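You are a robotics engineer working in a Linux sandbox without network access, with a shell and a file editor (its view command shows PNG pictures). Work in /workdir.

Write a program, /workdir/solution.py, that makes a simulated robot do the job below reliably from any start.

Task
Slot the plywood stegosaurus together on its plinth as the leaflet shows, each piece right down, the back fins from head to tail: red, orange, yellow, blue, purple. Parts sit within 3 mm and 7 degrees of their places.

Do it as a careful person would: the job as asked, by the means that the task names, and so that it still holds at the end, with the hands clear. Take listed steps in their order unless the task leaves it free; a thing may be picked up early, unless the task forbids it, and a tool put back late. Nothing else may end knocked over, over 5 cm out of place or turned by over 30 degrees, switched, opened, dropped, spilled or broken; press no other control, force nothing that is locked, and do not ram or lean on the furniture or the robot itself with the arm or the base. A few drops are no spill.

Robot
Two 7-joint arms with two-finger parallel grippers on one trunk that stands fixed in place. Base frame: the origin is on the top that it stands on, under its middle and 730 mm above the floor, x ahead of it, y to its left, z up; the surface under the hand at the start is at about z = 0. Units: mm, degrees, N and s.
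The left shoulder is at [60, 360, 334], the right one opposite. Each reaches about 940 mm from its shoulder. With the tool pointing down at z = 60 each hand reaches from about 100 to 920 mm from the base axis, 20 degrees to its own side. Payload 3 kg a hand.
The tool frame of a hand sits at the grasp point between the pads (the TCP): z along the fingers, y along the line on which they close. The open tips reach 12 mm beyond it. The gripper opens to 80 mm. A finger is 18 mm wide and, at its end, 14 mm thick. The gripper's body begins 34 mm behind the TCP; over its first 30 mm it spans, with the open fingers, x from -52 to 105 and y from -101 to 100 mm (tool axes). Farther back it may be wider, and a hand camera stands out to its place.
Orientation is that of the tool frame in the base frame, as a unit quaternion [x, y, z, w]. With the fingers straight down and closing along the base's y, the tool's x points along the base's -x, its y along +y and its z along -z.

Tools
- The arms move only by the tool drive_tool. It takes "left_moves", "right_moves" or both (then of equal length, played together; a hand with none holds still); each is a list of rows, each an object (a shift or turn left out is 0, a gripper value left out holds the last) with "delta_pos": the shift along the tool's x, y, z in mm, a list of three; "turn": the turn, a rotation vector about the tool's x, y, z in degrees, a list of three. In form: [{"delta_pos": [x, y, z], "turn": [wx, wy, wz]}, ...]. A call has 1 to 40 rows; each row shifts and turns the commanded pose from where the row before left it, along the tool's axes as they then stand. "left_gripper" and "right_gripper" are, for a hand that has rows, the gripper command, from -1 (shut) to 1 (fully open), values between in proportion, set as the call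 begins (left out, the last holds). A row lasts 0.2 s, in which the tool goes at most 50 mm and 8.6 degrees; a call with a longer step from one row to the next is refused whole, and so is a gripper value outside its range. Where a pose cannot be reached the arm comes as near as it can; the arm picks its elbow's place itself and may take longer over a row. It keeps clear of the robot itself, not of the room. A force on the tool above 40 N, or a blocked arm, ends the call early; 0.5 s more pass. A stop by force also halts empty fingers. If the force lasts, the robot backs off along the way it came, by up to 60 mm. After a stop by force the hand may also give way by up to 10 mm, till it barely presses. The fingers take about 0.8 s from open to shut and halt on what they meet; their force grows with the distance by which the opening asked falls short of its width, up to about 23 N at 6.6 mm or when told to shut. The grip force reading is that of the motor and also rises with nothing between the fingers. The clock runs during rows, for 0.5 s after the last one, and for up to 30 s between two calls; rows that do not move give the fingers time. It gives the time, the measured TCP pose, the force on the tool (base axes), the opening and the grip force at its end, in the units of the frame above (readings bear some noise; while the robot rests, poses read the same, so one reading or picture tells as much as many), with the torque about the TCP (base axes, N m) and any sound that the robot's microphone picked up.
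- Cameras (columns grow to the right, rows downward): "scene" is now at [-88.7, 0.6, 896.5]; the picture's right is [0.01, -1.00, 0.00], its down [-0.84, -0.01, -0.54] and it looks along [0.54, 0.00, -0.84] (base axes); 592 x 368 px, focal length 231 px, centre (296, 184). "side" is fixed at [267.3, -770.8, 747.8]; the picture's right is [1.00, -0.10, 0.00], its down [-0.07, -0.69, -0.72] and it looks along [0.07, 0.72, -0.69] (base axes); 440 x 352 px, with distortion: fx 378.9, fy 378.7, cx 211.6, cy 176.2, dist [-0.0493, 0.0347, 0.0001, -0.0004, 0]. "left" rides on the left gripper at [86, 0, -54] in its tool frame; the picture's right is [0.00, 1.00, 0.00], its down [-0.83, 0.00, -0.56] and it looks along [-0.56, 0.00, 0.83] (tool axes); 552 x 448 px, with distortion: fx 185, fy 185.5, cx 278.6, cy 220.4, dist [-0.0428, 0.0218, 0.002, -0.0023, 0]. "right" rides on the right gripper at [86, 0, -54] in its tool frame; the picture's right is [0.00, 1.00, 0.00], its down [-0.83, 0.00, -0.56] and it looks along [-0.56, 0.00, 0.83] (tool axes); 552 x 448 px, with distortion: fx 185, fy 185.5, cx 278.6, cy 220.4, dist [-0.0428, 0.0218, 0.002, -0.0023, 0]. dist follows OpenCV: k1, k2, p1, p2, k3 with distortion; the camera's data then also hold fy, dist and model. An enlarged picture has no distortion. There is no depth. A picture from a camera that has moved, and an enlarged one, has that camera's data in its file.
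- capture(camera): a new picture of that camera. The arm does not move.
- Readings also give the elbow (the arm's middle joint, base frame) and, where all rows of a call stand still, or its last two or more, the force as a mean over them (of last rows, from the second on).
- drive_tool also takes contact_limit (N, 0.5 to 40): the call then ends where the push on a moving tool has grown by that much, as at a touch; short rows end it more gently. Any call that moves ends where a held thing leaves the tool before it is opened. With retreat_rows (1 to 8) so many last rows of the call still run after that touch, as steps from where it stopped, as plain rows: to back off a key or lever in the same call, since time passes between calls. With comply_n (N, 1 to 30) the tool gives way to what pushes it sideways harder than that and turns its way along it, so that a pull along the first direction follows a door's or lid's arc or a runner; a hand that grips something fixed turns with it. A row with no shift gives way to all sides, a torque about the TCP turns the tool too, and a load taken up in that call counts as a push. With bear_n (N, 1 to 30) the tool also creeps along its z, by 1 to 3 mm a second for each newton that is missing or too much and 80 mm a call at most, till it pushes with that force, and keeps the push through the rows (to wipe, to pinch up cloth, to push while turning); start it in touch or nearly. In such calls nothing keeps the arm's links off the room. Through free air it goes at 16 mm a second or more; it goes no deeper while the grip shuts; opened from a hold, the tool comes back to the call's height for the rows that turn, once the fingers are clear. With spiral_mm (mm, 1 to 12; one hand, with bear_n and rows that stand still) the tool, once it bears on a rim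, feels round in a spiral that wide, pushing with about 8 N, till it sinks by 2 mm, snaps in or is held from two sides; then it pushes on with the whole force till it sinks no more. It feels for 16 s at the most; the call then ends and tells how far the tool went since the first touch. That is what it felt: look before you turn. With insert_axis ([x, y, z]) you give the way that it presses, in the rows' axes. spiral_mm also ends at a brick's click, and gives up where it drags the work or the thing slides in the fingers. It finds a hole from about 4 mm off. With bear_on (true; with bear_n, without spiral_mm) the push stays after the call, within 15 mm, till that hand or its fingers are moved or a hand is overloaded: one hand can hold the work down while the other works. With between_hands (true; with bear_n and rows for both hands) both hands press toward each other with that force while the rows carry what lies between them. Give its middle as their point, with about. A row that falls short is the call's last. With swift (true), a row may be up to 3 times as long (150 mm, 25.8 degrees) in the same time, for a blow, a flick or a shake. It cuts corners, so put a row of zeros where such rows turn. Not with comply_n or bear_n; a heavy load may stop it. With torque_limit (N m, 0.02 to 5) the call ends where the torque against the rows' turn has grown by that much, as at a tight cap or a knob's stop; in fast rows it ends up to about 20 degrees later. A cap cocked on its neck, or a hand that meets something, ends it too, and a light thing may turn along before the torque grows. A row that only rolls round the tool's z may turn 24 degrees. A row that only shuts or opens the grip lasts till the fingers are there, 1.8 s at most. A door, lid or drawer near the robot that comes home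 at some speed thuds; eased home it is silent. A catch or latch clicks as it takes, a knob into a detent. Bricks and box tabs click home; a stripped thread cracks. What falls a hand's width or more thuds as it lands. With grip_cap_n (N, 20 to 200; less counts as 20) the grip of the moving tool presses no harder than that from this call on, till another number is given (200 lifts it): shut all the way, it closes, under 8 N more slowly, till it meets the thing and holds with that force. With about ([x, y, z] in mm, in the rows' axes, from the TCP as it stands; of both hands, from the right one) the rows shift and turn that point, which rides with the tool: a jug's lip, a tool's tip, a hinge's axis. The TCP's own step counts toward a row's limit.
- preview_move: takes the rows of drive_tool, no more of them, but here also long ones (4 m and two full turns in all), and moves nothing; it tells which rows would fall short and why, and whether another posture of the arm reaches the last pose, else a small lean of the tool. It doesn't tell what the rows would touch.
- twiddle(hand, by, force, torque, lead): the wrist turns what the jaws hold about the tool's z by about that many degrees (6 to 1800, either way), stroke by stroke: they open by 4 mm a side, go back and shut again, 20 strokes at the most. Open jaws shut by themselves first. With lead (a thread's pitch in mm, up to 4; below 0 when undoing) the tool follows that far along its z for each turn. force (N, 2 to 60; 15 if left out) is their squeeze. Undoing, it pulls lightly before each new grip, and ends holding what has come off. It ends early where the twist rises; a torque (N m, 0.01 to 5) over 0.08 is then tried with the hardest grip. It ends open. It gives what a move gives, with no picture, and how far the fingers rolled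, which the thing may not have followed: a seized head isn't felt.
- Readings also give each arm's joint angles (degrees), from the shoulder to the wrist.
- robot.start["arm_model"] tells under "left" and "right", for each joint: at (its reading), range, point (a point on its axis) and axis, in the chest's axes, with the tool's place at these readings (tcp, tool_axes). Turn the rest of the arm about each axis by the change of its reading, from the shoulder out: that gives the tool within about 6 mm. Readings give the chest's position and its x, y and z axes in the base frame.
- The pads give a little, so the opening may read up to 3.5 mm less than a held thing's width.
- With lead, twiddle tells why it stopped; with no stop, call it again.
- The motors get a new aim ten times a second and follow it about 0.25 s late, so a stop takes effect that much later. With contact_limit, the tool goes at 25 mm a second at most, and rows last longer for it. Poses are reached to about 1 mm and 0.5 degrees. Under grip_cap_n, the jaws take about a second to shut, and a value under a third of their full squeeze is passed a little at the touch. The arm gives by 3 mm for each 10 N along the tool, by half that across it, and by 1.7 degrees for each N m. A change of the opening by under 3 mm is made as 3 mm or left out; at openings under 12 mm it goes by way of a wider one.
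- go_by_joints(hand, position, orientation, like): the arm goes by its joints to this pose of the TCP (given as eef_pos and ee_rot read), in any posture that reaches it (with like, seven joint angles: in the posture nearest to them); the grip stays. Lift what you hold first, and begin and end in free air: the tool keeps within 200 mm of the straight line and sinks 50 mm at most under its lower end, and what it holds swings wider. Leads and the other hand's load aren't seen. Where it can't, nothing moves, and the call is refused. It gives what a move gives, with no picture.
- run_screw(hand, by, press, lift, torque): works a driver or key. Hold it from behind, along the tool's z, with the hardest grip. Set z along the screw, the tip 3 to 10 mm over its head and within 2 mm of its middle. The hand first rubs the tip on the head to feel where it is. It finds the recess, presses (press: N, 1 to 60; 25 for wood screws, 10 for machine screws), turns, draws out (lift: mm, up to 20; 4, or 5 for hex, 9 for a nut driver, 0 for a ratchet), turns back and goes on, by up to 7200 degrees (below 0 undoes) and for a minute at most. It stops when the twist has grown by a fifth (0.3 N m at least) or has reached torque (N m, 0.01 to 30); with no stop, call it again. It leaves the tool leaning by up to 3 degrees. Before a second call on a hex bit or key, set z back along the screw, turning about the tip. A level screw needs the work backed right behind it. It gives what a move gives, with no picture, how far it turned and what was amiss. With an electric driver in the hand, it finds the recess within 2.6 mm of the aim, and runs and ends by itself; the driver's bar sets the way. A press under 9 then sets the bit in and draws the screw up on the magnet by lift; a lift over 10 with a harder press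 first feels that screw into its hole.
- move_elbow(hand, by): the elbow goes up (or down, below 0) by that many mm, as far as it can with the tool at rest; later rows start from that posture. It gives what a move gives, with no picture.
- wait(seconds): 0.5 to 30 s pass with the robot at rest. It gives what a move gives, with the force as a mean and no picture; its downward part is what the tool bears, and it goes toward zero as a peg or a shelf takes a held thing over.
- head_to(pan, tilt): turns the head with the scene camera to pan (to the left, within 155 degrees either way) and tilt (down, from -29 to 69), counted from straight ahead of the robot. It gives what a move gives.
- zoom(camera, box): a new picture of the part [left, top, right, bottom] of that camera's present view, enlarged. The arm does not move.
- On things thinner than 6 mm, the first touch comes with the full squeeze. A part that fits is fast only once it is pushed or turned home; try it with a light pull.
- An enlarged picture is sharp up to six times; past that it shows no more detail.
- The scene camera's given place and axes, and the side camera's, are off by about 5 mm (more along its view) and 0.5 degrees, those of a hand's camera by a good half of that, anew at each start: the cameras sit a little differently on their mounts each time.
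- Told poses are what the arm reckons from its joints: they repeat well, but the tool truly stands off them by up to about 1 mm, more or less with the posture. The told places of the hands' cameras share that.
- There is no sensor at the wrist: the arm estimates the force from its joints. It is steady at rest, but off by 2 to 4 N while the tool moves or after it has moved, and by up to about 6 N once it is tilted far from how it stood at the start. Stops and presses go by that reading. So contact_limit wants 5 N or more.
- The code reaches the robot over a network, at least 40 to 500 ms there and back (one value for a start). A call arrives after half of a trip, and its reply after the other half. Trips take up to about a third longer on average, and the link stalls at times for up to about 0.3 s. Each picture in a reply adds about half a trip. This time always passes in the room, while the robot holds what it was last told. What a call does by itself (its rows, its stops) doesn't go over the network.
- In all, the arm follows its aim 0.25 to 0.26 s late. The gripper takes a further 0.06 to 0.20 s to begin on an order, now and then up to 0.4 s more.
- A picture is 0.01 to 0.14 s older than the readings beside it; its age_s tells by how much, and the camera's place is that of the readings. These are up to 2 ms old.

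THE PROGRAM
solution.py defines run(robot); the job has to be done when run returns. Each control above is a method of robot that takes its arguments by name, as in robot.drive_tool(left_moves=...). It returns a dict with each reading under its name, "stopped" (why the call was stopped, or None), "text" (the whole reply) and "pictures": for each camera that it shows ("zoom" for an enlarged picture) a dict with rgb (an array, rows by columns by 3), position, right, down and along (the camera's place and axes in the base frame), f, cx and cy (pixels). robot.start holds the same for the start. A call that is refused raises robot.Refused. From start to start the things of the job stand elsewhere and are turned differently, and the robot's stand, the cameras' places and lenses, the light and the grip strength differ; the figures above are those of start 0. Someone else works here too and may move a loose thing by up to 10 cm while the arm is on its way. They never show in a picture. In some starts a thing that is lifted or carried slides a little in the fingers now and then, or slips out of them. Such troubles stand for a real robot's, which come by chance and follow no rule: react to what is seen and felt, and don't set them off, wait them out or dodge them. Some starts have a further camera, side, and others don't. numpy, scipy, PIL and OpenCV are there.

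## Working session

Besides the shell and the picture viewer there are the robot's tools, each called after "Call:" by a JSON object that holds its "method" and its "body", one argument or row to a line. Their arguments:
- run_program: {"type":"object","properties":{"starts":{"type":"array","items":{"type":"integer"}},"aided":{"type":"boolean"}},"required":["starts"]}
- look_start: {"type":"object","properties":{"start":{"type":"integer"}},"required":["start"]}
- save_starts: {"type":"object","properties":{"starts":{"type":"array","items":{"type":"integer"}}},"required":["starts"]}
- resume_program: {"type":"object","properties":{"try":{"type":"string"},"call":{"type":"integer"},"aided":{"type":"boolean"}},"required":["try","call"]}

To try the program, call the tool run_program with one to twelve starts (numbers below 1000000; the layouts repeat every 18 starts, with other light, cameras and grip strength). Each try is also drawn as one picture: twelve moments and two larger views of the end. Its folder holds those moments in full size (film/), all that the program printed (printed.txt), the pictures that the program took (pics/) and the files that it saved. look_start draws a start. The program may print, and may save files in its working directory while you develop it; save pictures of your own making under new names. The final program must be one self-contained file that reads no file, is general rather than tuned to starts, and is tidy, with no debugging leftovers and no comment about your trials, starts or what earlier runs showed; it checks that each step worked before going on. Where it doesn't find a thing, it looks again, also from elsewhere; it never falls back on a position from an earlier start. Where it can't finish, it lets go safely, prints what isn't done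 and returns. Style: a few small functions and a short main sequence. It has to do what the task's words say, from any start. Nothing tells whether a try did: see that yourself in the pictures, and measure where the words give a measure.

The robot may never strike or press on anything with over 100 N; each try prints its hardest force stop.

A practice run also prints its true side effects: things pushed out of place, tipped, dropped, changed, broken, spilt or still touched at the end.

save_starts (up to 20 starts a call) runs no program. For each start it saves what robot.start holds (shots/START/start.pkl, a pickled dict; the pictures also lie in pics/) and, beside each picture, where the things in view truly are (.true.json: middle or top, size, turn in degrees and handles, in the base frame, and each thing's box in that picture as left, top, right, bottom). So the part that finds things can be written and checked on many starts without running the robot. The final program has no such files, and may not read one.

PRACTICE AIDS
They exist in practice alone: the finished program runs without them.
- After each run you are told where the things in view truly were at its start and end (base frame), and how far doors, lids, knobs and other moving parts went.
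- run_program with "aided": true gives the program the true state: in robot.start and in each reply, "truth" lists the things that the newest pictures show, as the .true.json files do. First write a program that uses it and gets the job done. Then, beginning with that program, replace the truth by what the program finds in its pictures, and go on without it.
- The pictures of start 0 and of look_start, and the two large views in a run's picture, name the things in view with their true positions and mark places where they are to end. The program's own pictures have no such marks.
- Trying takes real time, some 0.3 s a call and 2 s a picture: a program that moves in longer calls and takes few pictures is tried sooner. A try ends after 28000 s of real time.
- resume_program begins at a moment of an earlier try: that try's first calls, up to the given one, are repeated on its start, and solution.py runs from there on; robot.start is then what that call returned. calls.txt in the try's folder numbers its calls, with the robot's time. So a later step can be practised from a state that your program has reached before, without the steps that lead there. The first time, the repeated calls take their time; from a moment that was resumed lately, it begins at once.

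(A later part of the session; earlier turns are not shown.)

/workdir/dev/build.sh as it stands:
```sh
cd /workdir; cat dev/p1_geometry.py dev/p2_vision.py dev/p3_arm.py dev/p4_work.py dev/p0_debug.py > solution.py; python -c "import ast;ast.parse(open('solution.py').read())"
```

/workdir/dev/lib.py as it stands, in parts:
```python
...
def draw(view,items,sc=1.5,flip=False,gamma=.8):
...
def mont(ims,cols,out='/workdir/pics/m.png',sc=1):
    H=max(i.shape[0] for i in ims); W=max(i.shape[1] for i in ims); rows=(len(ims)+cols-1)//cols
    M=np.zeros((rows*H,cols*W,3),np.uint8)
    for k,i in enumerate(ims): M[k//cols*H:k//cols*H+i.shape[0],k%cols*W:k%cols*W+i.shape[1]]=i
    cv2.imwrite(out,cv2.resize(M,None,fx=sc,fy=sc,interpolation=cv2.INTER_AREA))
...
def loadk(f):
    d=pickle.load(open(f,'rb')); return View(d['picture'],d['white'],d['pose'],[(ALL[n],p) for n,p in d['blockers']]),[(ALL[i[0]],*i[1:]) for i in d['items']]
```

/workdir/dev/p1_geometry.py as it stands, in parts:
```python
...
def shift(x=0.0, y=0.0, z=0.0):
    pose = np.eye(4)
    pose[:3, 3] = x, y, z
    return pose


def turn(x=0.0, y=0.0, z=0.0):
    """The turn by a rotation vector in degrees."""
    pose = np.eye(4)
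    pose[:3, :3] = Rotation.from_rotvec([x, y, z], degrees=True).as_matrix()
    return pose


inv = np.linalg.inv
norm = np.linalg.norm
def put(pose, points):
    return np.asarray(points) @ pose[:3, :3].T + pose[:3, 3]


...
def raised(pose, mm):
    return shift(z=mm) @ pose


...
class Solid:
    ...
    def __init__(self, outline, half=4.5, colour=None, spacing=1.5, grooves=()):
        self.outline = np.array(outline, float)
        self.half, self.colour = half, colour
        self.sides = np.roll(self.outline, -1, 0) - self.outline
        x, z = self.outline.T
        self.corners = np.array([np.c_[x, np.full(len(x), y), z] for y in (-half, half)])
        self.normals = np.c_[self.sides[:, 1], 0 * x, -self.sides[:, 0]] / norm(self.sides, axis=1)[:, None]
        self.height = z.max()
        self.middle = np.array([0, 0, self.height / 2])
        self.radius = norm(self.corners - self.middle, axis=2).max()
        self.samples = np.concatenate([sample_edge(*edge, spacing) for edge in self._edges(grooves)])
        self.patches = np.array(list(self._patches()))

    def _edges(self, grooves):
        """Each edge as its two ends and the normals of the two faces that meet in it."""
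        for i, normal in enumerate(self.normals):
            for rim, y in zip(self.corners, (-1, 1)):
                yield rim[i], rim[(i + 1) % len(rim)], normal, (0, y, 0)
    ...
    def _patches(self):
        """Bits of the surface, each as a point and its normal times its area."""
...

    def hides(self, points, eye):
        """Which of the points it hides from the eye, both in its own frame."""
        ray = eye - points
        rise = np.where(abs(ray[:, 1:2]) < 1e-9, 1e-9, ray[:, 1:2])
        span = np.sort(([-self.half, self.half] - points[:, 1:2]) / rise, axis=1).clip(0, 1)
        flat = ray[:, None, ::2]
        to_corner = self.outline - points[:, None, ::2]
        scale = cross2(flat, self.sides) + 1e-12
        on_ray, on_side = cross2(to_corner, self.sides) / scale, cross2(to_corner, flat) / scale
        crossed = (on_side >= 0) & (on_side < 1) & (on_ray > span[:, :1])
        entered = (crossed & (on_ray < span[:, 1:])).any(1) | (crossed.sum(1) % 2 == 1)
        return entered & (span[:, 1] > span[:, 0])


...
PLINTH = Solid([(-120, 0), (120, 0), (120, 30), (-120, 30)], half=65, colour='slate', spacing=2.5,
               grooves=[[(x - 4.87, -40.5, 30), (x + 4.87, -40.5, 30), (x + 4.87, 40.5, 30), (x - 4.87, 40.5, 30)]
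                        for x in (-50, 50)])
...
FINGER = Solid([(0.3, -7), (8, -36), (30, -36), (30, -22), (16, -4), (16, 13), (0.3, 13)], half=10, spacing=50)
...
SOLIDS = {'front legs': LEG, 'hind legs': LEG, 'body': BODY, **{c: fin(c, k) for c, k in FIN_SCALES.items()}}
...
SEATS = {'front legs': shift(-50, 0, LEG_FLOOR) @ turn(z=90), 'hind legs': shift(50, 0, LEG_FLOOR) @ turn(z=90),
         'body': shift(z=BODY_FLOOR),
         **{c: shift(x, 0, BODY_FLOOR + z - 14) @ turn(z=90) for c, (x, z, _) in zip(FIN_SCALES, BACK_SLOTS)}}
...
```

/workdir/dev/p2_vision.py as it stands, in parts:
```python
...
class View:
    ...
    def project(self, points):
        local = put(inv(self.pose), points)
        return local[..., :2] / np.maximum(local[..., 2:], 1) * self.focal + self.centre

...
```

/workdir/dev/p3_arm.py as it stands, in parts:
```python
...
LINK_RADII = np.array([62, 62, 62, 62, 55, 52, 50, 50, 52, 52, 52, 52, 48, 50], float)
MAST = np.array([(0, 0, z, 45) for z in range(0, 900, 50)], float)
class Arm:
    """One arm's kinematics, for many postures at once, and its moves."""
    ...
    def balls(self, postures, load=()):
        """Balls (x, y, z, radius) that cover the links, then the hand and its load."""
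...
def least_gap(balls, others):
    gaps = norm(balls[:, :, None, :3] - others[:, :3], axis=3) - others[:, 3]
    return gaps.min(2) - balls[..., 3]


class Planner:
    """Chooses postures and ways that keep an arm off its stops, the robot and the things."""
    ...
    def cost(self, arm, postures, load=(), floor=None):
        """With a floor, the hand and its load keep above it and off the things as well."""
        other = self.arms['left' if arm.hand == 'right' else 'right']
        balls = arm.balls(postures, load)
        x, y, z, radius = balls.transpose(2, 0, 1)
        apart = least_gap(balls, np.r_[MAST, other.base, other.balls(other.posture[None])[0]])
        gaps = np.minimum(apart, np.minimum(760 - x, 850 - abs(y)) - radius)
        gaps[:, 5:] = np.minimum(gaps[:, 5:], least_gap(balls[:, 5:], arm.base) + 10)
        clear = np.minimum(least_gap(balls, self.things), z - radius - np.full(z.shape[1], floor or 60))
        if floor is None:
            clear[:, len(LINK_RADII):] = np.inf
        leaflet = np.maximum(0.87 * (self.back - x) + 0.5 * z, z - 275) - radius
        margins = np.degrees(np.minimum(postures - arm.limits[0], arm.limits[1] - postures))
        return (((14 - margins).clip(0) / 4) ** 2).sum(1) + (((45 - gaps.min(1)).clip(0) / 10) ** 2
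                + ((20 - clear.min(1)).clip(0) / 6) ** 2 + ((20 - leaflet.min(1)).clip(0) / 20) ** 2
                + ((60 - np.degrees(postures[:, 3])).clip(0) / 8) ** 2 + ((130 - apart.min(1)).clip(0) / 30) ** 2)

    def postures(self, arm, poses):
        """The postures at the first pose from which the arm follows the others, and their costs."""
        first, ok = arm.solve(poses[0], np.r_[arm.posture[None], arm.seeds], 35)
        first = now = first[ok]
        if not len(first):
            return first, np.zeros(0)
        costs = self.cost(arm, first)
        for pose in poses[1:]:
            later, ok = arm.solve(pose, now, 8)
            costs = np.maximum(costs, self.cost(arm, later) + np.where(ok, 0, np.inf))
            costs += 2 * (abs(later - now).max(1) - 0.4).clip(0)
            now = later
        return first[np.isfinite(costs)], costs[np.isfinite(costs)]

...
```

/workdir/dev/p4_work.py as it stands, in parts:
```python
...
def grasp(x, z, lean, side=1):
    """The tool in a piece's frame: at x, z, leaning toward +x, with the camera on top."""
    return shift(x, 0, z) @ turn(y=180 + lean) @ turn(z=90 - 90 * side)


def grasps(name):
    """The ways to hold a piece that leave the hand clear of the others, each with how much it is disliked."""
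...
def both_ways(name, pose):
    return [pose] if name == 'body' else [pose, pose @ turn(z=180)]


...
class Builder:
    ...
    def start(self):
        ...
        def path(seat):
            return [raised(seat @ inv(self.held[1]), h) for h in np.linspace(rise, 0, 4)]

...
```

```bash
cd /workdir && head -12 runs/020_start7/log.txt | cut -c1-200; tail -n +13 runs/020_start7/log.txt | sort -k2,2n | cut -c1-120 | grep -v "ok 0\.\|ok 1\." ; echo; tail -n +13 runs/020_start7/log.txt | grep "ok 0\.\|ok 1\." | sort -k2,2n | head -12;  tail -n +13 runs/020_start7/log.txt | grep "ok 0\.\|ok 1\." | sort -k4,4n | head -5
```

```text
part 0.5 ok [-0.1 -0.2 -0.   0.1  0.2 -0.3 -0.1]
back ok [ 0.1 -0.1 -0.1  0.  -0.2 -0.1  0. ]
part 0.5 ok [ 0.1 -0.3 -0.   0.   0.  -0.1 -0.1]
back ok [ 0.3 -0.1 -0.2 -0.2  0.1  0.2 -0.2]
part 0.46 ok [ 0.  -0.2 -0.1  0.1  0.3 -0.2 -0.3]
back ok [ 0.3  0.  -0.2 -0.1  0.   0.1  0. ]
part 0.54 ok [ 0.2 -0.2 -0.1 -0.1  0.1  0.1 -0.2]
back ok [ 0.   0.   0.   0.   0.  -0.1  0.1]
part 0.3 ok [ 0.3 -0.4 -0.2 -0.   0.1 -0.  -0. ]
back ok [ 0.4  0.  -0.3 -0.2  0.   0.2  0.2]
part 0.7 ok [ 0.  -0.3 -0.  -0.1  0.2 -0.  -0.2]
back ok [-0.4 -0.1  0.4  0.2  0.1 -0.2 -0.2]
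mast 20/8 other 50/14 own 249/6 [168. 150. 248.] at way (it found no way there; nothing moved)
mast 23/12 other 21/21 own 261/6 [149. 274. 416.] at way (it found no way there; nothing moved)
mast 25/8 other 82/14 own 234/5 [173. 256. 438.] ok 9.8
mast 27/8 other 136/12 own 223/6 [227.  59. 378.] ok 3.8
mast 27/8 other 165/12 own 193/6 [260. -82. 311.] ok 2.1
mast 28/8 other 67/20 own 173/6 [111. 186. 261.] at way (it found no way there; nothing moved)
mast 36/21 other 127/14 own 166/6 [103. 124. 291.] at way (it found no way there; nothing moved)
mast 37/6 other 141/14 own 255/5 [317. 239. 442.] ok 4.1
mast 46/11 other 305/12 own 48/18 [ 127. -180.  330.] at way (it found no way there; nothing moved)
mast 46/14 other 293/14 own 119/18 [ 103. -154.  430.] ok 7.3
mast 55/8 other 220/12 own 157/18 [ 217. -116.  268.] ok 3.7
mast 56/12 other 284/12 own 53/18 [ 174. -183.  308.] at way (it found no way there; nothing moved)
mast 58/12 other 320/12 own 16/21 [ 117. -239.  330.] at way (it found no way there; nothing moved)
mast 60/14 other 238/12 own 153/18 [134. -76. 330.] ok 3.1
mast 68/14 other 336/14 own 94/18 [  67. -183.  425.] ok 3.5
mast 71/12 other 204/20 own 177/6 [325.  90. 355.] at way (it found no way there; nothing moved)
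mast 79/12 other 288/12 own 38/18 [ 163. -210.  269.] ok 3.5
mast 83/12 other 233/12 own 152/6 [253. -98. 313.] ok 3.6
mast 85/14 other 276/14 own 112/6 [183. -85. 396.] ok 9.5
mast 89/18 other 338/21 own 101/20 [ 127. -124.  380.] ok 3.8
mast 90/12 other 240/12 own 167/18 [ 193. -120.  399.] ok 3.1
mast 94/12 other 274/12 own 98/18 [ 285. -223.  350.] ok 2.5
mast 99/12 other 103/14 own 219/6 [238. 226. 371.] ok 2.0
mast 105/14 other 347/14 own 52/18 [ 115. -174.  349.] ok 2.5
mast 105/4 other 266/14 own 155/6 [395.  56. 330.] ok 8.4
mast 111/6 other 177/14 own 198/6 [296. 163. 288.] ok 4.0
mast 112/6 other 160/14 own 239/5 [306. 218. 383.] ok 3.4
mast 112/6 other 224/14 own 235/6 [393. 170. 440.] ok 2.1
mast 128/21 other 276/14 own 146/6 [189. -16. 287.] ok 2.8
mast 129/14 other 387/12 own 46/21 [ 155. -230.  327.] at way (it found no way there; nothing moved)
mast 185/12 other 398/12 own 109/6 [ 339. -281.  446.] ok 5.2
mast 194/12 other 403/12 own 63/6 [ 393. -271.  230.] at way (it found no way there; nothing moved)

mast 20/18 other 114/14 own 162/6 [ 87. 146. 293.] ok 0.2
mast 21/21 other 115/14 own 130/6 [ 83. 100. 243.] ok 0.3
mast 23/14 other 289/12 own 58/18 [  86. -152.  298.] ok 1.4
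mast 26/19 other 185/14 own 158/6 [ 82.  16. 313.] ok 0.4
mast 30/12 other 265/12 own 131/21 [ 224. -174.  413.] ok 0.8
mast 30/8 other 188/12 own 127/18 [ 191. -127.  246.] ok 1.3
mast 54/18 other 155/14 own 151/6 [153. 131. 331.] ok 0.9
mast 55/12 other 243/12 own 122/18 [ 240. -154.  391.] ok 0.6
mast 60/12 other 217/12 own 164/6 [176. -39. 339.] ok 1.8
mast 63/12 other 282/12 own 96/6 [ 299. -145.  344.] ok 1.7
mast 63/8 other 139/14 own 167/6 [258. 116. 237.] ok 1.4
mast 65/14 other 293/14 own 89/18 [ 111. -108.  302.] ok 0.6
mast 20/18 other 114/14 own 162/6 [ 87. 146. 293.] ok 0.2
mast 21/21 other 115/14 own 130/6 [ 83. 100. 243.] ok 0.3
mast 70/6 other 116/14 own 212/6 [277. 207. 370.] ok 1.6
mast 89/11 other 125/14 own 171/6 [170. 162. 315.] ok 0.6
mast 121/6 other 135/14 own 284/5 [348. 273. 420.] ok 0.6
```

```bash
cd /workdir && ls dev shots | head -70 | tr '\n' ' '; ls shots/3 shots/3/pics; python - <<'E'
import json
d=json.load(open('/workdir/shots/3/pics/000_scene.true.json'))
print(type(d)); 
for t in (d if isinstance(d,list) else d['things']): print(str(t)[:260])
E
```

```text
dev: base.py build.sh geo.py kin.py lib.py mont.py mounts.pkl p0_debug.py p1_geometry.py p2_vision.py p3_arm.py p4_exp.py p4_v1.py p4_work.py pm.py rect.py t_b3.py t_body.py t_bundle.py t_bundle2.py t_col.py t_hand.py t_hold.py t_hold2.py t_k.py t_mask.py t_mouth.py t_pad.py t_plan.py t_survey.py t_x.py v6.py  shots: 0 1 10 11 12 13 14 15 16 17 2 3 4 5 6 7 8 9 shots/3:
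pics
start.pkl

shots/3/pics:
000_left.json
000_left.png
000_left.true.json
000_right.json
000_right.png
000_right.true.json
000_scene.json
000_scene.png
000_scene.true.json
000_side.json
000_side.png
000_side.true.json
<class 'dict'>
{'name': 'leg piece', 'centre': [131.0, 203.0, 62.0], 'size': [80.0, 9.0, 99.0], 'yaw': 12.0, 'tilt': 0, 'foot_top_z': [12.0, 111.0], 'box': [198, 222, 217, 249]}
{'name': 'leg piece', 'centre': [144.0, 148.0, 62.0], 'size': [80.0, 9.0, 99.0], 'yaw': 12.0, 'tilt': 0, 'foot_top_z': [12.0, 111.0], 'box': [216, 213, 234, 240]}
{'name': 'stegosaurus body', 'centre': [385.0, -74.0, 57.0], 'size': [335.0, 9.0, 90.0], 'yaw': -89.0, 'tilt': 0, 'foot_top_z': [12.0, 102.0], 'box': [229, 133, 317, 163]}
{'name': 'red back fin', 'centre': [293.0, -371.0, 38.0], 'size': [53.0, 9.0, 51.0], 'yaw': 6.0, 'tilt': 0, 'foot_top_z': [12.0, 63.0], 'box': [354, 140, 363, 156]}
{'name': 'orange back fin', 'centre': [306.0, -503.0, 42.0], 'size': [65.0, 9.0, 60.0], 'yaw': 6.0, 'tilt': 0, 'foot_top_z': [12.0, 72.0], 'box': [385, 126, 397, 144]}
{'name': 'yellow back fin', 'centre': [297.0, -415.0, 46.0], 'size': [76.0, 9.0, 68.0], 'yaw': 6.0, 'tilt': 0, 'foot_top_z': [12.0, 80.0], 'box': [363, 132, 377, 152]}
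{'name': 'blue back fin', 'centre': [288.0, -328.0, 44.0], 'size': [71.0, 9.0, 64.0], 'yaw': 6.0, 'tilt': 0, 'foot_top_z': [12.0, 76.0], 'box': [342, 141, 354, 160]}
{'name': 'purple back fin', 'centre': [302.0, -459.0, 40.0], 'size': [58.0, 9.0, 55.0], 'yaw': 6.0, 'tilt': 0, 'foot_top_z': [12.0, 67.0], 'box': [374, 131, 385, 148]}
{'name': 'fin rack', 'centre': [297.0, -415.0, 12.0], 'size': [236.0, 70.0, 24.0], 'yaw': -84.0, 'tilt': 0, 'foot_top_z': [0.0, 24.0], 'box': [334, 131, 400, 168]}
{'name': 'body rack', 'centre': [385.0, -71.0, 12.0], 'size': [60.0, 160.0, 24.0], 'yaw': 1.0, 'tilt': 0, 'foot_top_z': [0.0, 24.0], 'box': [252, 146, 296, 165]}
{'name': 'stegosaurus leaflet', 'centre': [552.0, 217.0, 133.0], 'size': [420.0, 193.0, 265.0], 'yaw': -92.0, 'tilt': 0, 'foot_top_z': [0.0, 265.0], 'box': [86, 60, 248, 169]}
```

```bash
cd /workdir && cat > dev/layouts.py <<'E'
import json,glob,pickle
def truth(s):
    out={}
    for f in glob.glob(f'/workdir/shots/{s}/pics/*.true.json'):
        for t in json.load(open(f))['things']:
            out[(t['name'],tuple(t['centre']))]=t
    return list(out.values())
class Fake:
    class Refused(Exception): pass
    def __init__(s,n): s.start=pickle.load(open(f'/workdir/shots/{n}/start.pkl','rb'))
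if __name__=='__main__':
    for s in range(18):
        T=truth(s); f=lambda n:[(int(t['centre'][0]),int(t['centre'][1]),int(t['yaw'])) for t in T if t['name']==n]
        print(s,'pl',f('slate plinth'),'leg',f('leg piece'),'body',f('stegosaurus body'),'fins',f('yellow back fin'),'leaf',f('stegosaurus leaflet'))
    print({t['name']:t['size'] for s in range(18) for t in truth(s) if 'rack' in t['name']})
E
python dev/layouts.py | tr -d "[]" 
```

```text
0 pl  leg (231, 245, 16), (246, 191, 16) body (426, 14, -83) fins (333, -337, 17) leaf (597, 265, -94)
1 pl (290, -50, -90) leg (209, 182, 16), (224, 128, 16) body (436, -38, -87) fins (327, -376, -26) leaf (607, 206, -90)
2 pl (290, -50, -90) leg (194, 189, 19), (212, 136, 19) body (411, 2, -91) fins (263, -354, -13) leaf (591, 256, -93)
3 pl  leg (131, 203, 12), (144, 148, 12) body (385, -74, -89) fins (297, -415, 6) leaf (552, 217, -92)
4 pl (290, 100, -90) leg (248, 336, 11), (259, 281, 11) body (417, 173, -84) fins (347, -209, 13) leaf (591, 472, -91)
5 pl  leg (374, 354, -13), (362, 300, -13) body (439, 36, -90) fins (373, -271, 33) leaf (585, 399, -85)
6 pl (290, -150, -90) leg (309, 113, 10), (319, 58, 10) body (409, -97, -90) fins (203, -475, -18) leaf (594, 84, -93)
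7 pl (240, -50, -90) leg (235, 192, 26), (259, 141, 26) body (382, 28, -94) fins (310, -368, -5) leaf (555, 227, -89)
8 pl  leg (257, 372, 21), (277, 320, 21) body (446, -44, -102) fins (272, -215, 26) leaf (558, 365, -92)
9 pl (290, 50, -90) leg (325, 344, 1), (326, 288, 1) body (419, 57, -82) fins (259, -276, 13) leaf (581, 277, -91)
10 pl (290, -150, -90) leg (181, 146, -30), (154, 98, -30) body (431, -216, -89) fins (263, -417, -2) leaf (580, 179, -95)
11 pl  leg (186, 231, 7), (192, 175, 7) body (431, 53, -92) fins (213, -317, 6) leaf (596, 297, -94)
12 pl (290, -50, -90) leg (211, 261, -33), (181, 214, -33) body (432, -30, -99) fins (226, -335, -8) leaf (595, 187, -90)
13 pl (290, 50, -90) leg (364, 347, 6), (370, 291, 6) body (472, 4, -102) fins (319, -237, 0) leaf (594, 416, -91)
14 pl (290, -50, -90) leg (213, 215, 23), (235, 163, 23) body (402, -75, -91) fins (283, -376, 6) leaf (572, 282, -92)
15 pl  leg (286, 377, 38), (321, 333, 38) body (435, 14, -81) fins (243, -221, -19) leaf (584, 337, -92)
16 pl (290, 100, -90) leg (307, 352, -10), (297, 296, -10) body (429, 39, -94) fins (271, -169, -10) leaf (575, 352, -89)
17 pl (240, 0, -90) leg (203, 256, 24), (226, 205, 24) body (379, 28, -87) fins (297, -266, -7) leaf (543, 217, -86)
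{'fin rack': 236.0, 70.0, 24.0, 'body rack': 60.0, 160.0, 24.0, 'leg rack': 116.0, 100.0, 24.0}
```

```bash
cd /workdir && python - <<'E'
p='dev/p3_arm.py'; s=open(p).read()
a=s.index("        apart = least_gap("); b=s.index("    def postures(self")
s=s[:a]+'''        apart = least_gap(balls, np.r_[other.base, other.balls(other.posture[None])[0]]).min(1)
        own = least_gap(balls[:, 5:], arm.base).min(1)
        walls = np.minimum(least_gap(balls, MAST), np.minimum(760 - x, 850 - abs(y)) - radius).min(1)
        clear = np.minimum(least_gap(balls, self.things), z - radius - np.full(z.shape[1], floor or 60))
        if floor is None:
            clear[:, len(LINK_RADII):] = np.inf
        leaflet = (np.maximum(0.87 * (self.back - x) + 0.5 * z, z - 275) - radius).min(1)
        margins = np.degrees(np.minimum(postures - arm.limits[0], arm.limits[1] - postures))
        return sum(((wanted - have).clip(0) / scale) ** 2 for have, wanted, scale in (
            (apart, 85, 6), (apart, 130, 40), (own, 65, 12), (walls, 45, 10), (clear.min(1), 20, 6), (leaflet, 20, 20),
            (np.degrees(postures[:, 3]), 60, 8), *((margin, 14, 4) for margin in margins.T)))

'''+s[b:]
open(p,'w').write(s)
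E
cat > dev/t_choose.py <<'E'
exec(open('/workdir/dev/lib.py').read()); exec(open('/workdir/dev/p4_work.py').read().split('class Builder')[0])
sys.path.insert(0,'/workdir/dev'); from layouts import *
PL={0:(290,-50),3:(240,-100),5:(290,50),8:(290,100),11:(290,0),15:(290,100)}
for s in map(int,sys.argv[1:]):
    r=Fake(s); arms={h:Arm(r,h) for h in ('left','right')}; pl=Planner(arms)
    for a in arms.values():
        P,c=pl.postures(a,[shift(330,a.side*620,340)@turn(y=180)]); a.posture=P[np.argmin(c+.6*abs(P-a.posture).sum(1))]
    T=truth(s); p=[t['centre'][:2] for t in T if t['name']=='slate plinth'] or [PL[s]]
    plinth=shift(*p[0],0)@turn(z=-90)
    for t in T:
        if t['name']!='leg piece': continue
        pose=shift(*t['centre'][:2],12)@turn(z=t['yaw']); row=''
        for a in arms.values():
            row+=' '+a.hand
            for x,z,lean in ((0,72,0),(9,73,25),(12,72,45),(16,72,60),(18,72,75)):
                tool=grasp(x,z,lean)
                def cost(base,rise): return pl.postures(a,[raised(base@tool,h) for h in np.linspace(rise,0,4)])[1].min(initial=999)
                row+=' %3.0f/%-3.0f'%(min(cost(b,110) for b in both_ways('l',pose)),min(cost(b,130) for b in both_ways('l',plinth@SEATS['front legs'])))
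        print(s,t['centre'][:2],row,flush=True)
E
python dev/t_choose.py 3 4 8 10 11 12 15 17
```

```text
3 [131.0, 203.0]  left 999/0   999/0    22/0    10/0     8/5   right 242/0   162/0   116/0    85/0    71/5  
3 [144.0, 148.0]  left 999/0    19/0     2/0     0/0     3/5   right  42/0    21/0    10/0     5/0     5/5  
4 [248.0, 336.0]  left 999/1     7/0     0/0     0/2     7/18  right  38/0    46/0   664/0   679/2   630/18 
4 [259.0, 281.0]  left 999/1     2/0     0/0     0/2    10/18  right   2/0     4/0     0/0    17/2   259/18 
8 [257.0, 372.0]  left 999/1     4/0     0/0     0/2     7/18  right  37/0   397/0   660/0   692/2   632/18 
8 [277.0, 320.0]  left 999/1     1/0     0/0     0/2    11/18  right   1/0     2/0   268/0   288/2   267/18 
10 [181.0, 146.0]  left 999/0     0/0     0/0     0/2     3/18  right   0/0     0/0     0/0     0/2     3/18 
10 [154.0, 98.0]  left   9/0     0/0     0/0     0/2     3/18  right   0/0     0/0     0/0     0/2     3/18 
11 [186.0, 231.0]  left 999/0   999/0     2/0     0/2     3/18  right 108/0    31/0     8/0     2/2     4/18 
11 [192.0, 175.0]  left 999/0     7/0     0/0     0/2     3/18  right  21/0     1/0     1/0     0/2     3/18 
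12 [211.0, 261.0]  left 999/0    12/0     0/0     0/2     3/18  right  65/0    76/0     7/0     0/2     3/18 
12 [181.0, 214.0]  left 999/0     7/0     0/0     0/2     3/18  right  38/0    46/0     2/0     0/2     3/18 
15 [286.0, 377.0]  left 999/1     1/0     0/0     0/2     5/18  right  12/0   127/0   215/0   232/2   215/18 
15 [321.0, 333.0]  left 999/1     0/0     0/0     0/2    12/18  right   0/0     8/0    29/0    34/2    33/18 
17 [203.0, 256.0]  left 999/0   999/0     4/0     0/0     3/5   right 153/0    63/0    28/0    14/0   381/5  
17 [226.0, 205.0]  left 999/0     9/0     0/0     0/0     3/5   right  29/0     5/0     1/0     1/0     8/5  
```

```bash
cd /workdir && sed -n '/^def run/,$p' runs/017_start0/solution.py | sed -n '1,40p' | cut -c1-200; python - <<'E'
import pickle
d=pickle.load(open('/workdir/runs/017_start0/r0.pkl','rb')); print(type(d), len(d))
E
cat runs/017_start0/log.txt | cut -c1-200 | tail -14
```

```text
def run(robot):
    b = Builder(robot); b.start()
    L, R = b.arms['left'], b.arms['right']
    b.arm = R
    # right hand: z toward +y and down 45, closing along x
    def tool(p, z, x):
        z = np.array(z, float) / norm(z); x = np.array(x, float); x -= z * (x @ z); x /= norm(x)
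        T = shift(*p); T[:3, :3] = np.c_[x, np.cross(z, x), z]; return T
    c = np.array([330, -40, 300.])
    T1 = tool(c, (0, 1, -1), (0, -1, -1))
    b.travel(R, [T1]); R.grip(40)
    b.arm = L
    for k, (d, g) in enumerate([(shift(-220, 0, -120) @ turn(y=60), 0), (shift(-130, 170, -60) @ turn(x=70)@turn(y=20) @ turn(z=-90), 0)]):
        try:
            b.travel(L, [T1 @ d]); v = b.look(put(T1, [(x, y, z) for x in (-60, 110) for y in (-110, 110) for z in (-200, 20)])); keep(v, [])
            pickle.dump((R.pose, R.gap), open(f'r{k}.pkl', 'wb'))
        except Trouble as t: log(t)
    for flip in (0, 180):
        T2 = T1 @ shift(-35, 0, 4) @ turn(y=90) @ turn(z=90 + flip)
        try:
            b.travel(L, [T2 @ shift(z=-120), T2 @ shift(z=-60)]); L.grip(22)
        except Trouble as t: log(t); continue
        r = robot.preview_move(left_moves=rows_to(L, T2 @ shift(z=20), 28)); log({k: v for k, v in r.items() if k != 'pictures'})
        L.slide(T2, speed=5, contact_limit=8); log('at', np.concatenate(offset(T2, L.pose)), L.stopped, L.force)
        keep(b.look(), []); keep(b.scene.look([c - 200, c + 200]), [])
        L.slide(T2 @ shift(z=-120))
    b.park(L)
    for p in ([250, 337, 84], [145, 149, 84]):
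        for f in (0, 180):
            G = shift(*p) @ turn(z=12 + f) @ turn(y=180)
            b.travel(R, [raised(G, 200), raised(G, 100), G])
            r = robot.preview_move(right_moves=rows_to(R, G, 20)); log(p, f, r['text'])

# DEBUG
import time,pickle
_RAW=True
def _name(s): return next(k for k,v in {**SOLIDS,'plinth':PLINTH,'finger':FINGER,'palm':PALM}.items() if v is s)
_init=View.__init__
def _i(self,picture,white,*a):
    self.picture={k:v for k,v in picture.items()}; self.white=white; _init(self,picture,white,*a)
<class 'tuple'> 2
travel left [160.     9.5  434.35] cost 121.15 route 0.0 [  49.22  -50.13   42.27  151.24  -34.02   63.14 -125.6 ]
the left arm cannot go that way (it found no way there; nothing moved)
travel left [330.    72.43 406.77] cost 0.0 route 0.0 [ 35.77 -43.94   0.12 156.96  49.63  48.89   7.96]
{'stopped': None, 'text': 'every row is in reach', 'every row is in reach': '', 'truth': [{'name': 'leg piece', 'centre': [231.0, 245.0, 62.0], 'size': [80.0, 9.0, 99.0], 'yaw': 16.0, 'tilt': 0, 'foot
at [ 0.3  -0.04  0.49  0.03  0.04  0.11] None [0.7 2.3 2.6]
      (k2)
      (k3)
travel left [330.    72.43 406.77] cost 0.0 route 0.0 [  35.47  -43.9     0.36  156.91   49.83   49.04 -172.18]
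{'stopped': None, 'text': 'every row is in reach', 'every row is in reach': '', 'truth': [{'name': 'leg piece', 'centre': [231.0, 245.0, 62.0], 'size': [80.0, 9.0, 99.0], 'yaw': 16.0, 'tilt': 0, 'foot
at [ 0.   -0.24  0.21 -0.03 -0.04  0.11] None [1.8 1.1 1.8]
      (k4)
      (k5)
travel left [330. 620. 340.] cost 0.0 route 0.0 [-41.94 -31.18  -1.83 148.05  -1.06  63.12 -43.02]
travel right [250. 337. 284.] cost 10.99 route 0.0 [ 61.56  35.46  18.23  76.23 -11.14  70.05  68.43]
```

```bash
cd /workdir && cat > dev/t_boxes.py <<'E'
exec(open('/workdir/dev/lib.py').read())
R,gap=pickle.load(open('runs/017_start0/r0.pkl','rb'))
def boxes(g): return [((-19,-102,-60),(19,102,-34)),((-31,-102,-100),(31,102,-60)),((-52,-15,-64),(-22,15,-34)),((68,-21,-80),(105,21,-40)),((-9,g/2,-6),(9,g/2+14,12)),((-9,-g/2-14,-6),(9,-g/2,12)),((-45,-45,-200),(45,45,-100))]
ims=[]
for k in (1,2,4,3):
    v,_=loadk(f'runs/017_start0/k{k:03d}.pkl'); sc=1.7
    im=draw(v,[],sc)
    for (lo,hi),c in zip(boxes(gap),[(0,0,255),(0,128,255),(0,255,0),(255,0,0),(255,0,255),(255,0,255),(0,255,255)]):
        P=np.array([[(lo,hi)[i][0],(lo,hi)[j][1],(lo,hi)[l][2]] for i in (0,1) for j in (0,1) for l in (0,1)],float)
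        for a in range(8):
            for b in (1,2,4):
                if not a&b:
                    L=put(R,np.linspace(P[a],P[a|b],30)); L=L[put(inv(v.pose),L)[:,2]>8]
                    if len(L)>1: cv2.polylines(im,[((v.project(L)+.5)*sc).astype(np.int32)],False,c,1)
    ims.append(im)
mont(ims,2)
E
python dev/t_boxes.py
```

```text
(no output)
```

View /workdir/pics/m.png

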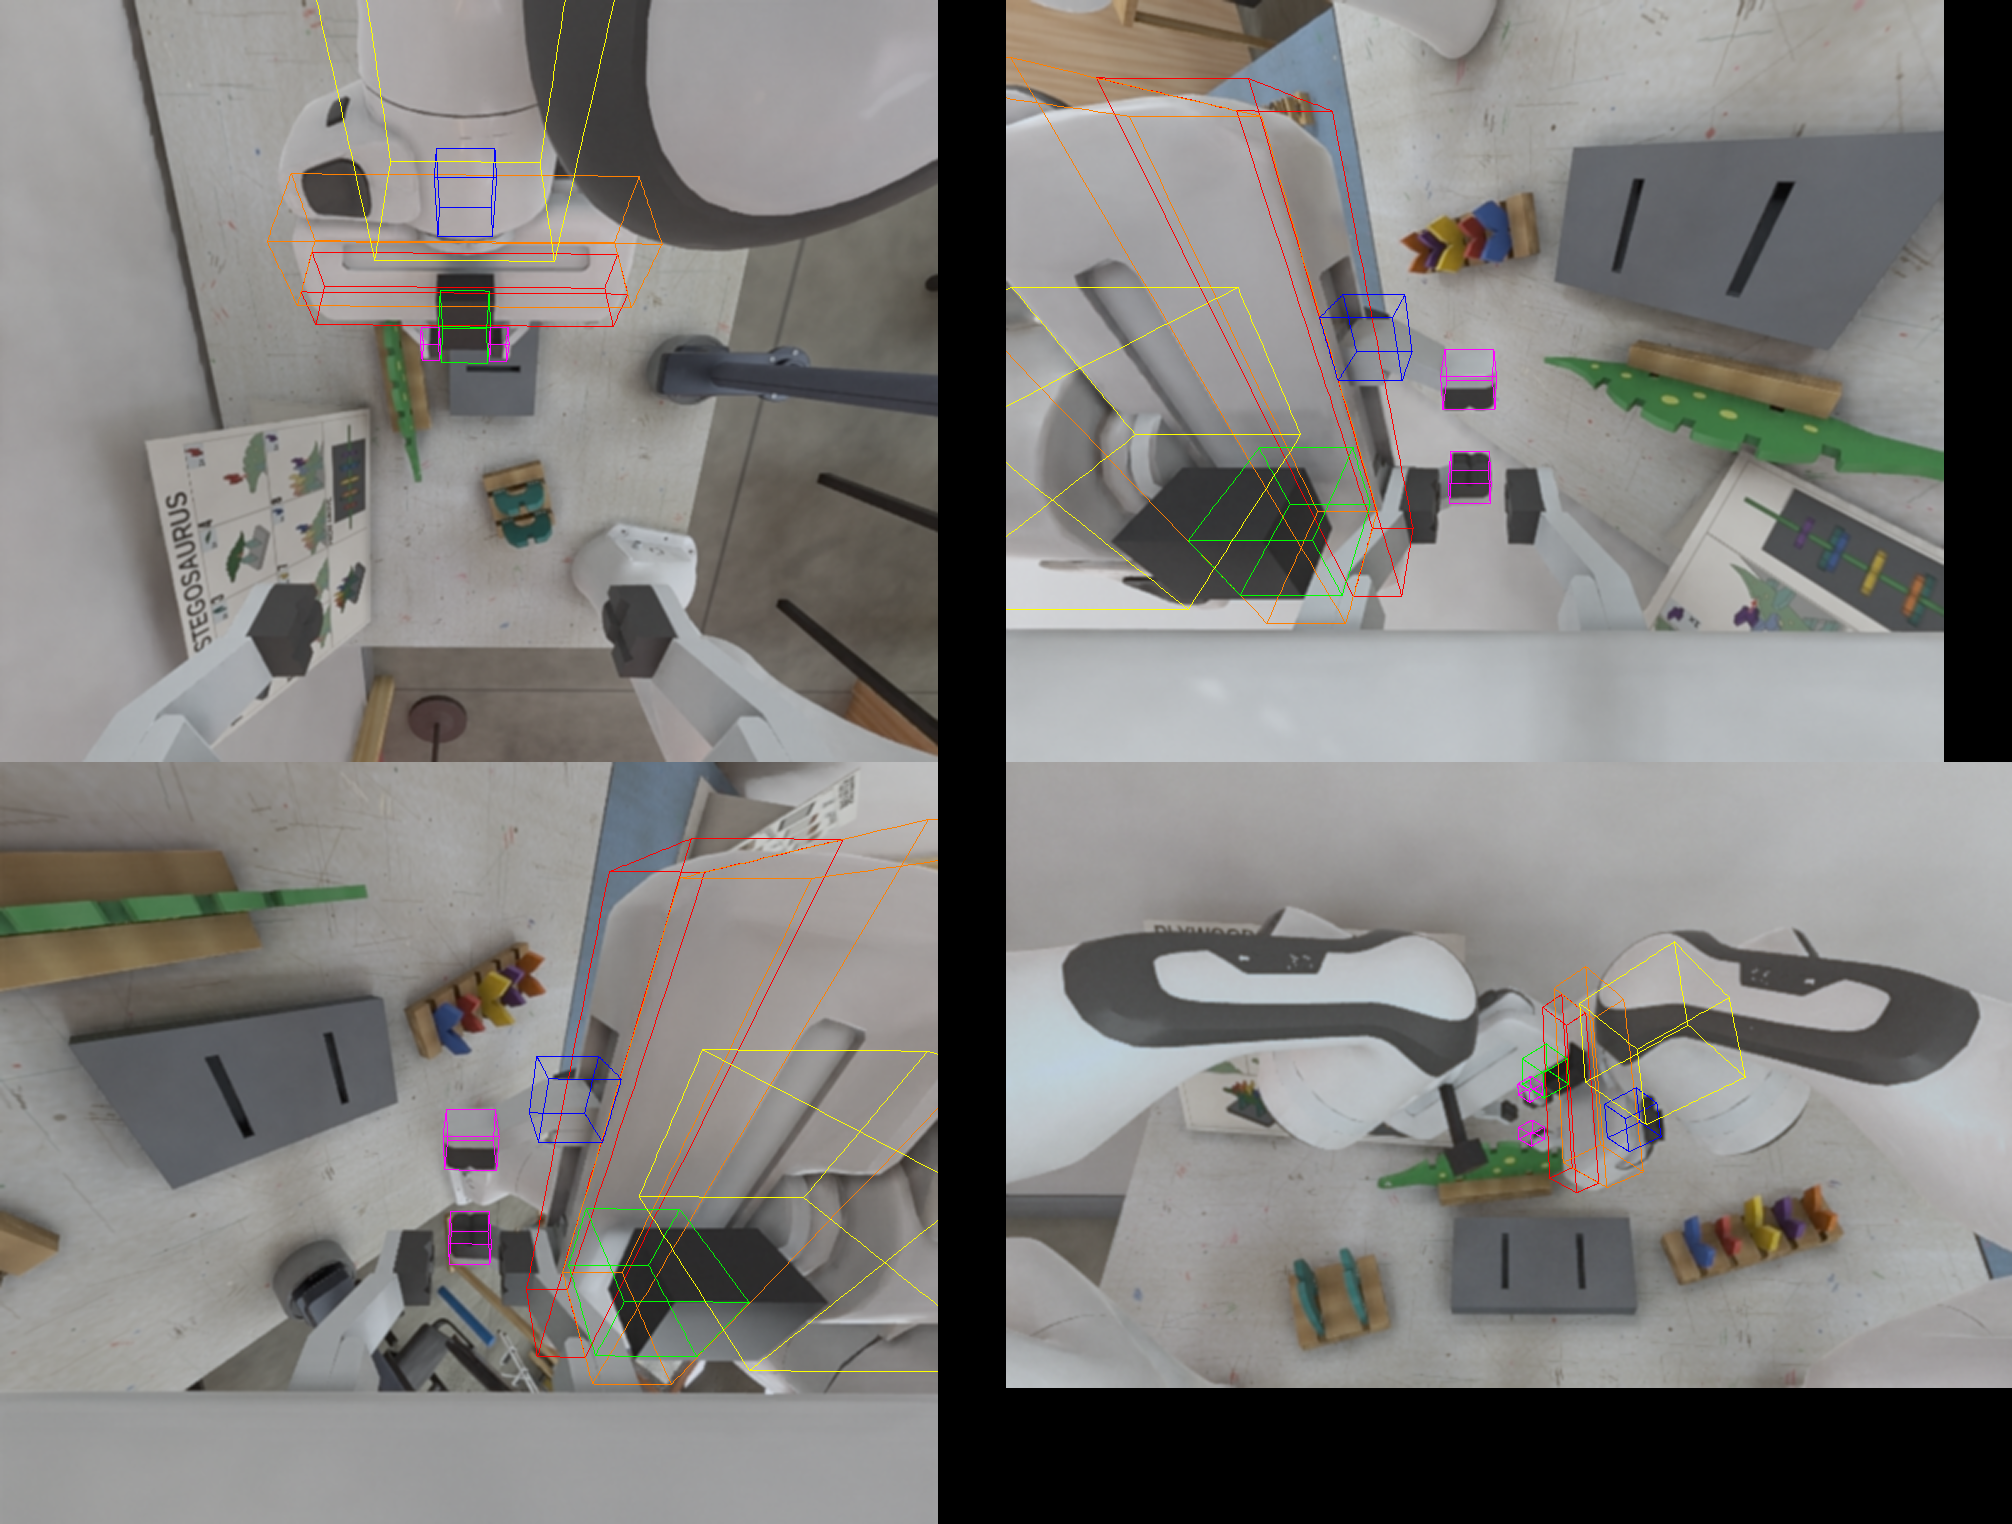

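```bash
cd /workdir && cp dev/p4_work.py dev/p4_v2.py && python - <<'E'
p='dev/p1_geometry.py'; s=open(p).read()
s=s.replace("""        self.patches = np.array(list(self._patches()))
""","""        self.patches = np.array(list(self._patches()))
        self.origin = self.outline.min(0) - 30
        free = np.ones((2 * (np.ptp(self.outline, axis=0)[::-1] + 60)).astype(int), np.uint8)
        cv2.fillPoly(free, [np.round(2 * (self.outline - self.origin)).astype(np.int32)], 0)
        self.field = np.subtract(*(cv2.distanceTransform(side, cv2.DIST_L2, 5) for side in (free, 1 - free))) / 2
""")
s=s.replace("""    def hides(self, points, eye):""","""    def distance(self, points):
        \"\"\"How far points in its own frame lie outside it, up to some 30 mm.\"\"\"
        cells = (2 * (points[..., ::2] - self.origin) + 0.5).clip(0, np.array(self.field.shape[::-1]) - 1).astype(int)
        flat, across = self.field[cells[..., 1], cells[..., 0]], abs(points[..., 1]) - self.half
        return np.where((flat > 0) & (across > 0), np.hypot(flat, across), np.maximum(flat, across))

    def hides(self, points, eye):""")
s+='''

def skin(low, high, spacing):
    """Points all over the surface of a box."""
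    sides = [np.linspace(a, b, int(np.ceil((b - a) / spacing)) + 1) for a, b in zip(low, high)]
    points = np.stack(np.meshgrid(*sides), 3).reshape(-1, 3)
    return points[((points == low) | (points == high)).any(1)]


HAND_BOXES = [((-19, -102, -60), (19, 102, -34)), ((-31, -102, -100), (31, 102, -60)), ((-54, -17, -80), (-19, 17, -40)),
              ((19, -21, -80), (105, 21, -38)), ((-46, -46, -190), (46, 46, -100))]
HAND_SKIN = np.concatenate([skin(*box, 9 if box[0][2] > -90 else 14) for box in HAND_BOXES])
FINGER_SKIN = np.r_[skin((-9, 0, -6), (9, 14, 11), 5), skin((-10, 5, -34), (10, 22, -6), 7),
                    skin((-10, 12, -34), (10, 30, -22), 7)]


def hand_skin(gap):
    finger = FINGER_SKIN + (0, gap / 2, 0)
    return np.r_[HAND_SKIN, finger, finger * (1, -1, 1)]


def clearance(points, poses, things):
    """For each of the poses, how far the points that ride with it stay off the things and the top."""
    poses, points = np.reshape(poses, (-1, 4, 4)), points.astype(np.float32)
    least = np.minimum((poses[:, 2, :3] @ points.T + poses[:, 2, 3:]).min(1), 25)
    span = norm(points, axis=1).max()
    for solid, place in things:
        local = (inv(place) @ poses).astype(np.float32)
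        close = np.flatnonzero((norm(local[:, :3, 3] - solid.middle, axis=1) < span + solid.radius + 25) & (least > -3))
        for part in np.array_split(close, len(close) // 200 + 1):
            moved = points @ local[part, :3, :3].transpose(0, 2, 1) + local[part, None, :3, 3]
            least[part] = np.minimum(least[part], solid.distance(moved).min(1))
    return least
'''
open(p,'w').write(s)
E
cat > dev/t_clear.py <<'E'
exec(open('/workdir/dev/lib.py').read()); exec(open('/workdir/dev/p4_work.py').read().split('class Builder')[0])
print(len(hand_skin(22)))
names=list(SOLIDS); P=shift(290,0,0)@turn(z=-90)
for i,n in enumerate(names):
    things=[(PLINTH,P)]+[(SOLIDS[m],P@SEATS[m]) for m in names[:i+1]]
    G=[g for g,_ in grasps(n)]+([grasp(16,72,60)] if 'legs' in n else [])
    t=time.time()
    print(n,[clearance(hand_skin(22),[P@SEATS[n]@g,raised(P@SEATS[n]@g,15)],things[:-1]).round(1).tolist()+clearance(HAND_SKIN,P@SEATS[n]@g,things[-1:]).round(1).tolist() for g in G], round(time.time()-t,3))
E
python dev/t_clear.py
```

```text
1722
front legs [[25.0, 25.0, 7.0], [25.0, 25.0, 5.7], [25.0, 25.0, 7.7], [25.0, 25.0, 14.5]] 0.002
hind legs [[7.0, 22.0, 7.0], [5.7, 18.9, 5.7], [7.7, 18.5, 7.7], [14.5, 21.5, 14.5]] 0.002
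body [[25.0, 25.0, 7.2], [25.0, 25.0, 7.2]] 0.001
red [[2.2, 6.2, 24.8], [3.5, 4.5, 22.9], [3.8, 11.9, 25.0]] 0.002
orange [[4.1, 17.1, 18.1], [4.5, 9.6, 14.5], [9.0, 17.5, 23.6]] 0.002
yellow [[4.5, 9.9, 10.0], [4.5, 8.8, 6.8], [4.5, 9.1, 16.5]] 0.003
blue [[-3.1, 4.5, 13.7], [-3.5, 3.5, 10.7], [3.8, 4.5, 19.6]] 0.003
purple [[2.2, 4.5, 25.0]] 0.001
```

```bash
cd /workdir && cat > dev/t_fing.py <<'E'
exec(open('/workdir/dev/lib.py').read())
ims=[]
for k,box in ((4,(130,230,430,400)),(1,(40,300,520,448))):
    v,_=loadk(f'runs/017_start0/k{k:03d}.pkl'); sc=4
    im=draw(v,[],sc)
    F=[p for s,p in v.blockers if s is FINGER]
    for p in F:
        for rim in FINGER.corners*(1,.9,1):
            cv2.polylines(im,[((v.project(put(p,rim))+.5)*sc).astype(np.int32)],True,(0,0,255),1)
    ims.append(im[box[1]*sc:box[3]*sc,box[0]*sc:box[2]*sc])
mont(ims,1,sc=.7)
E
python dev/t_fing.py
```

```text
(no output)
```

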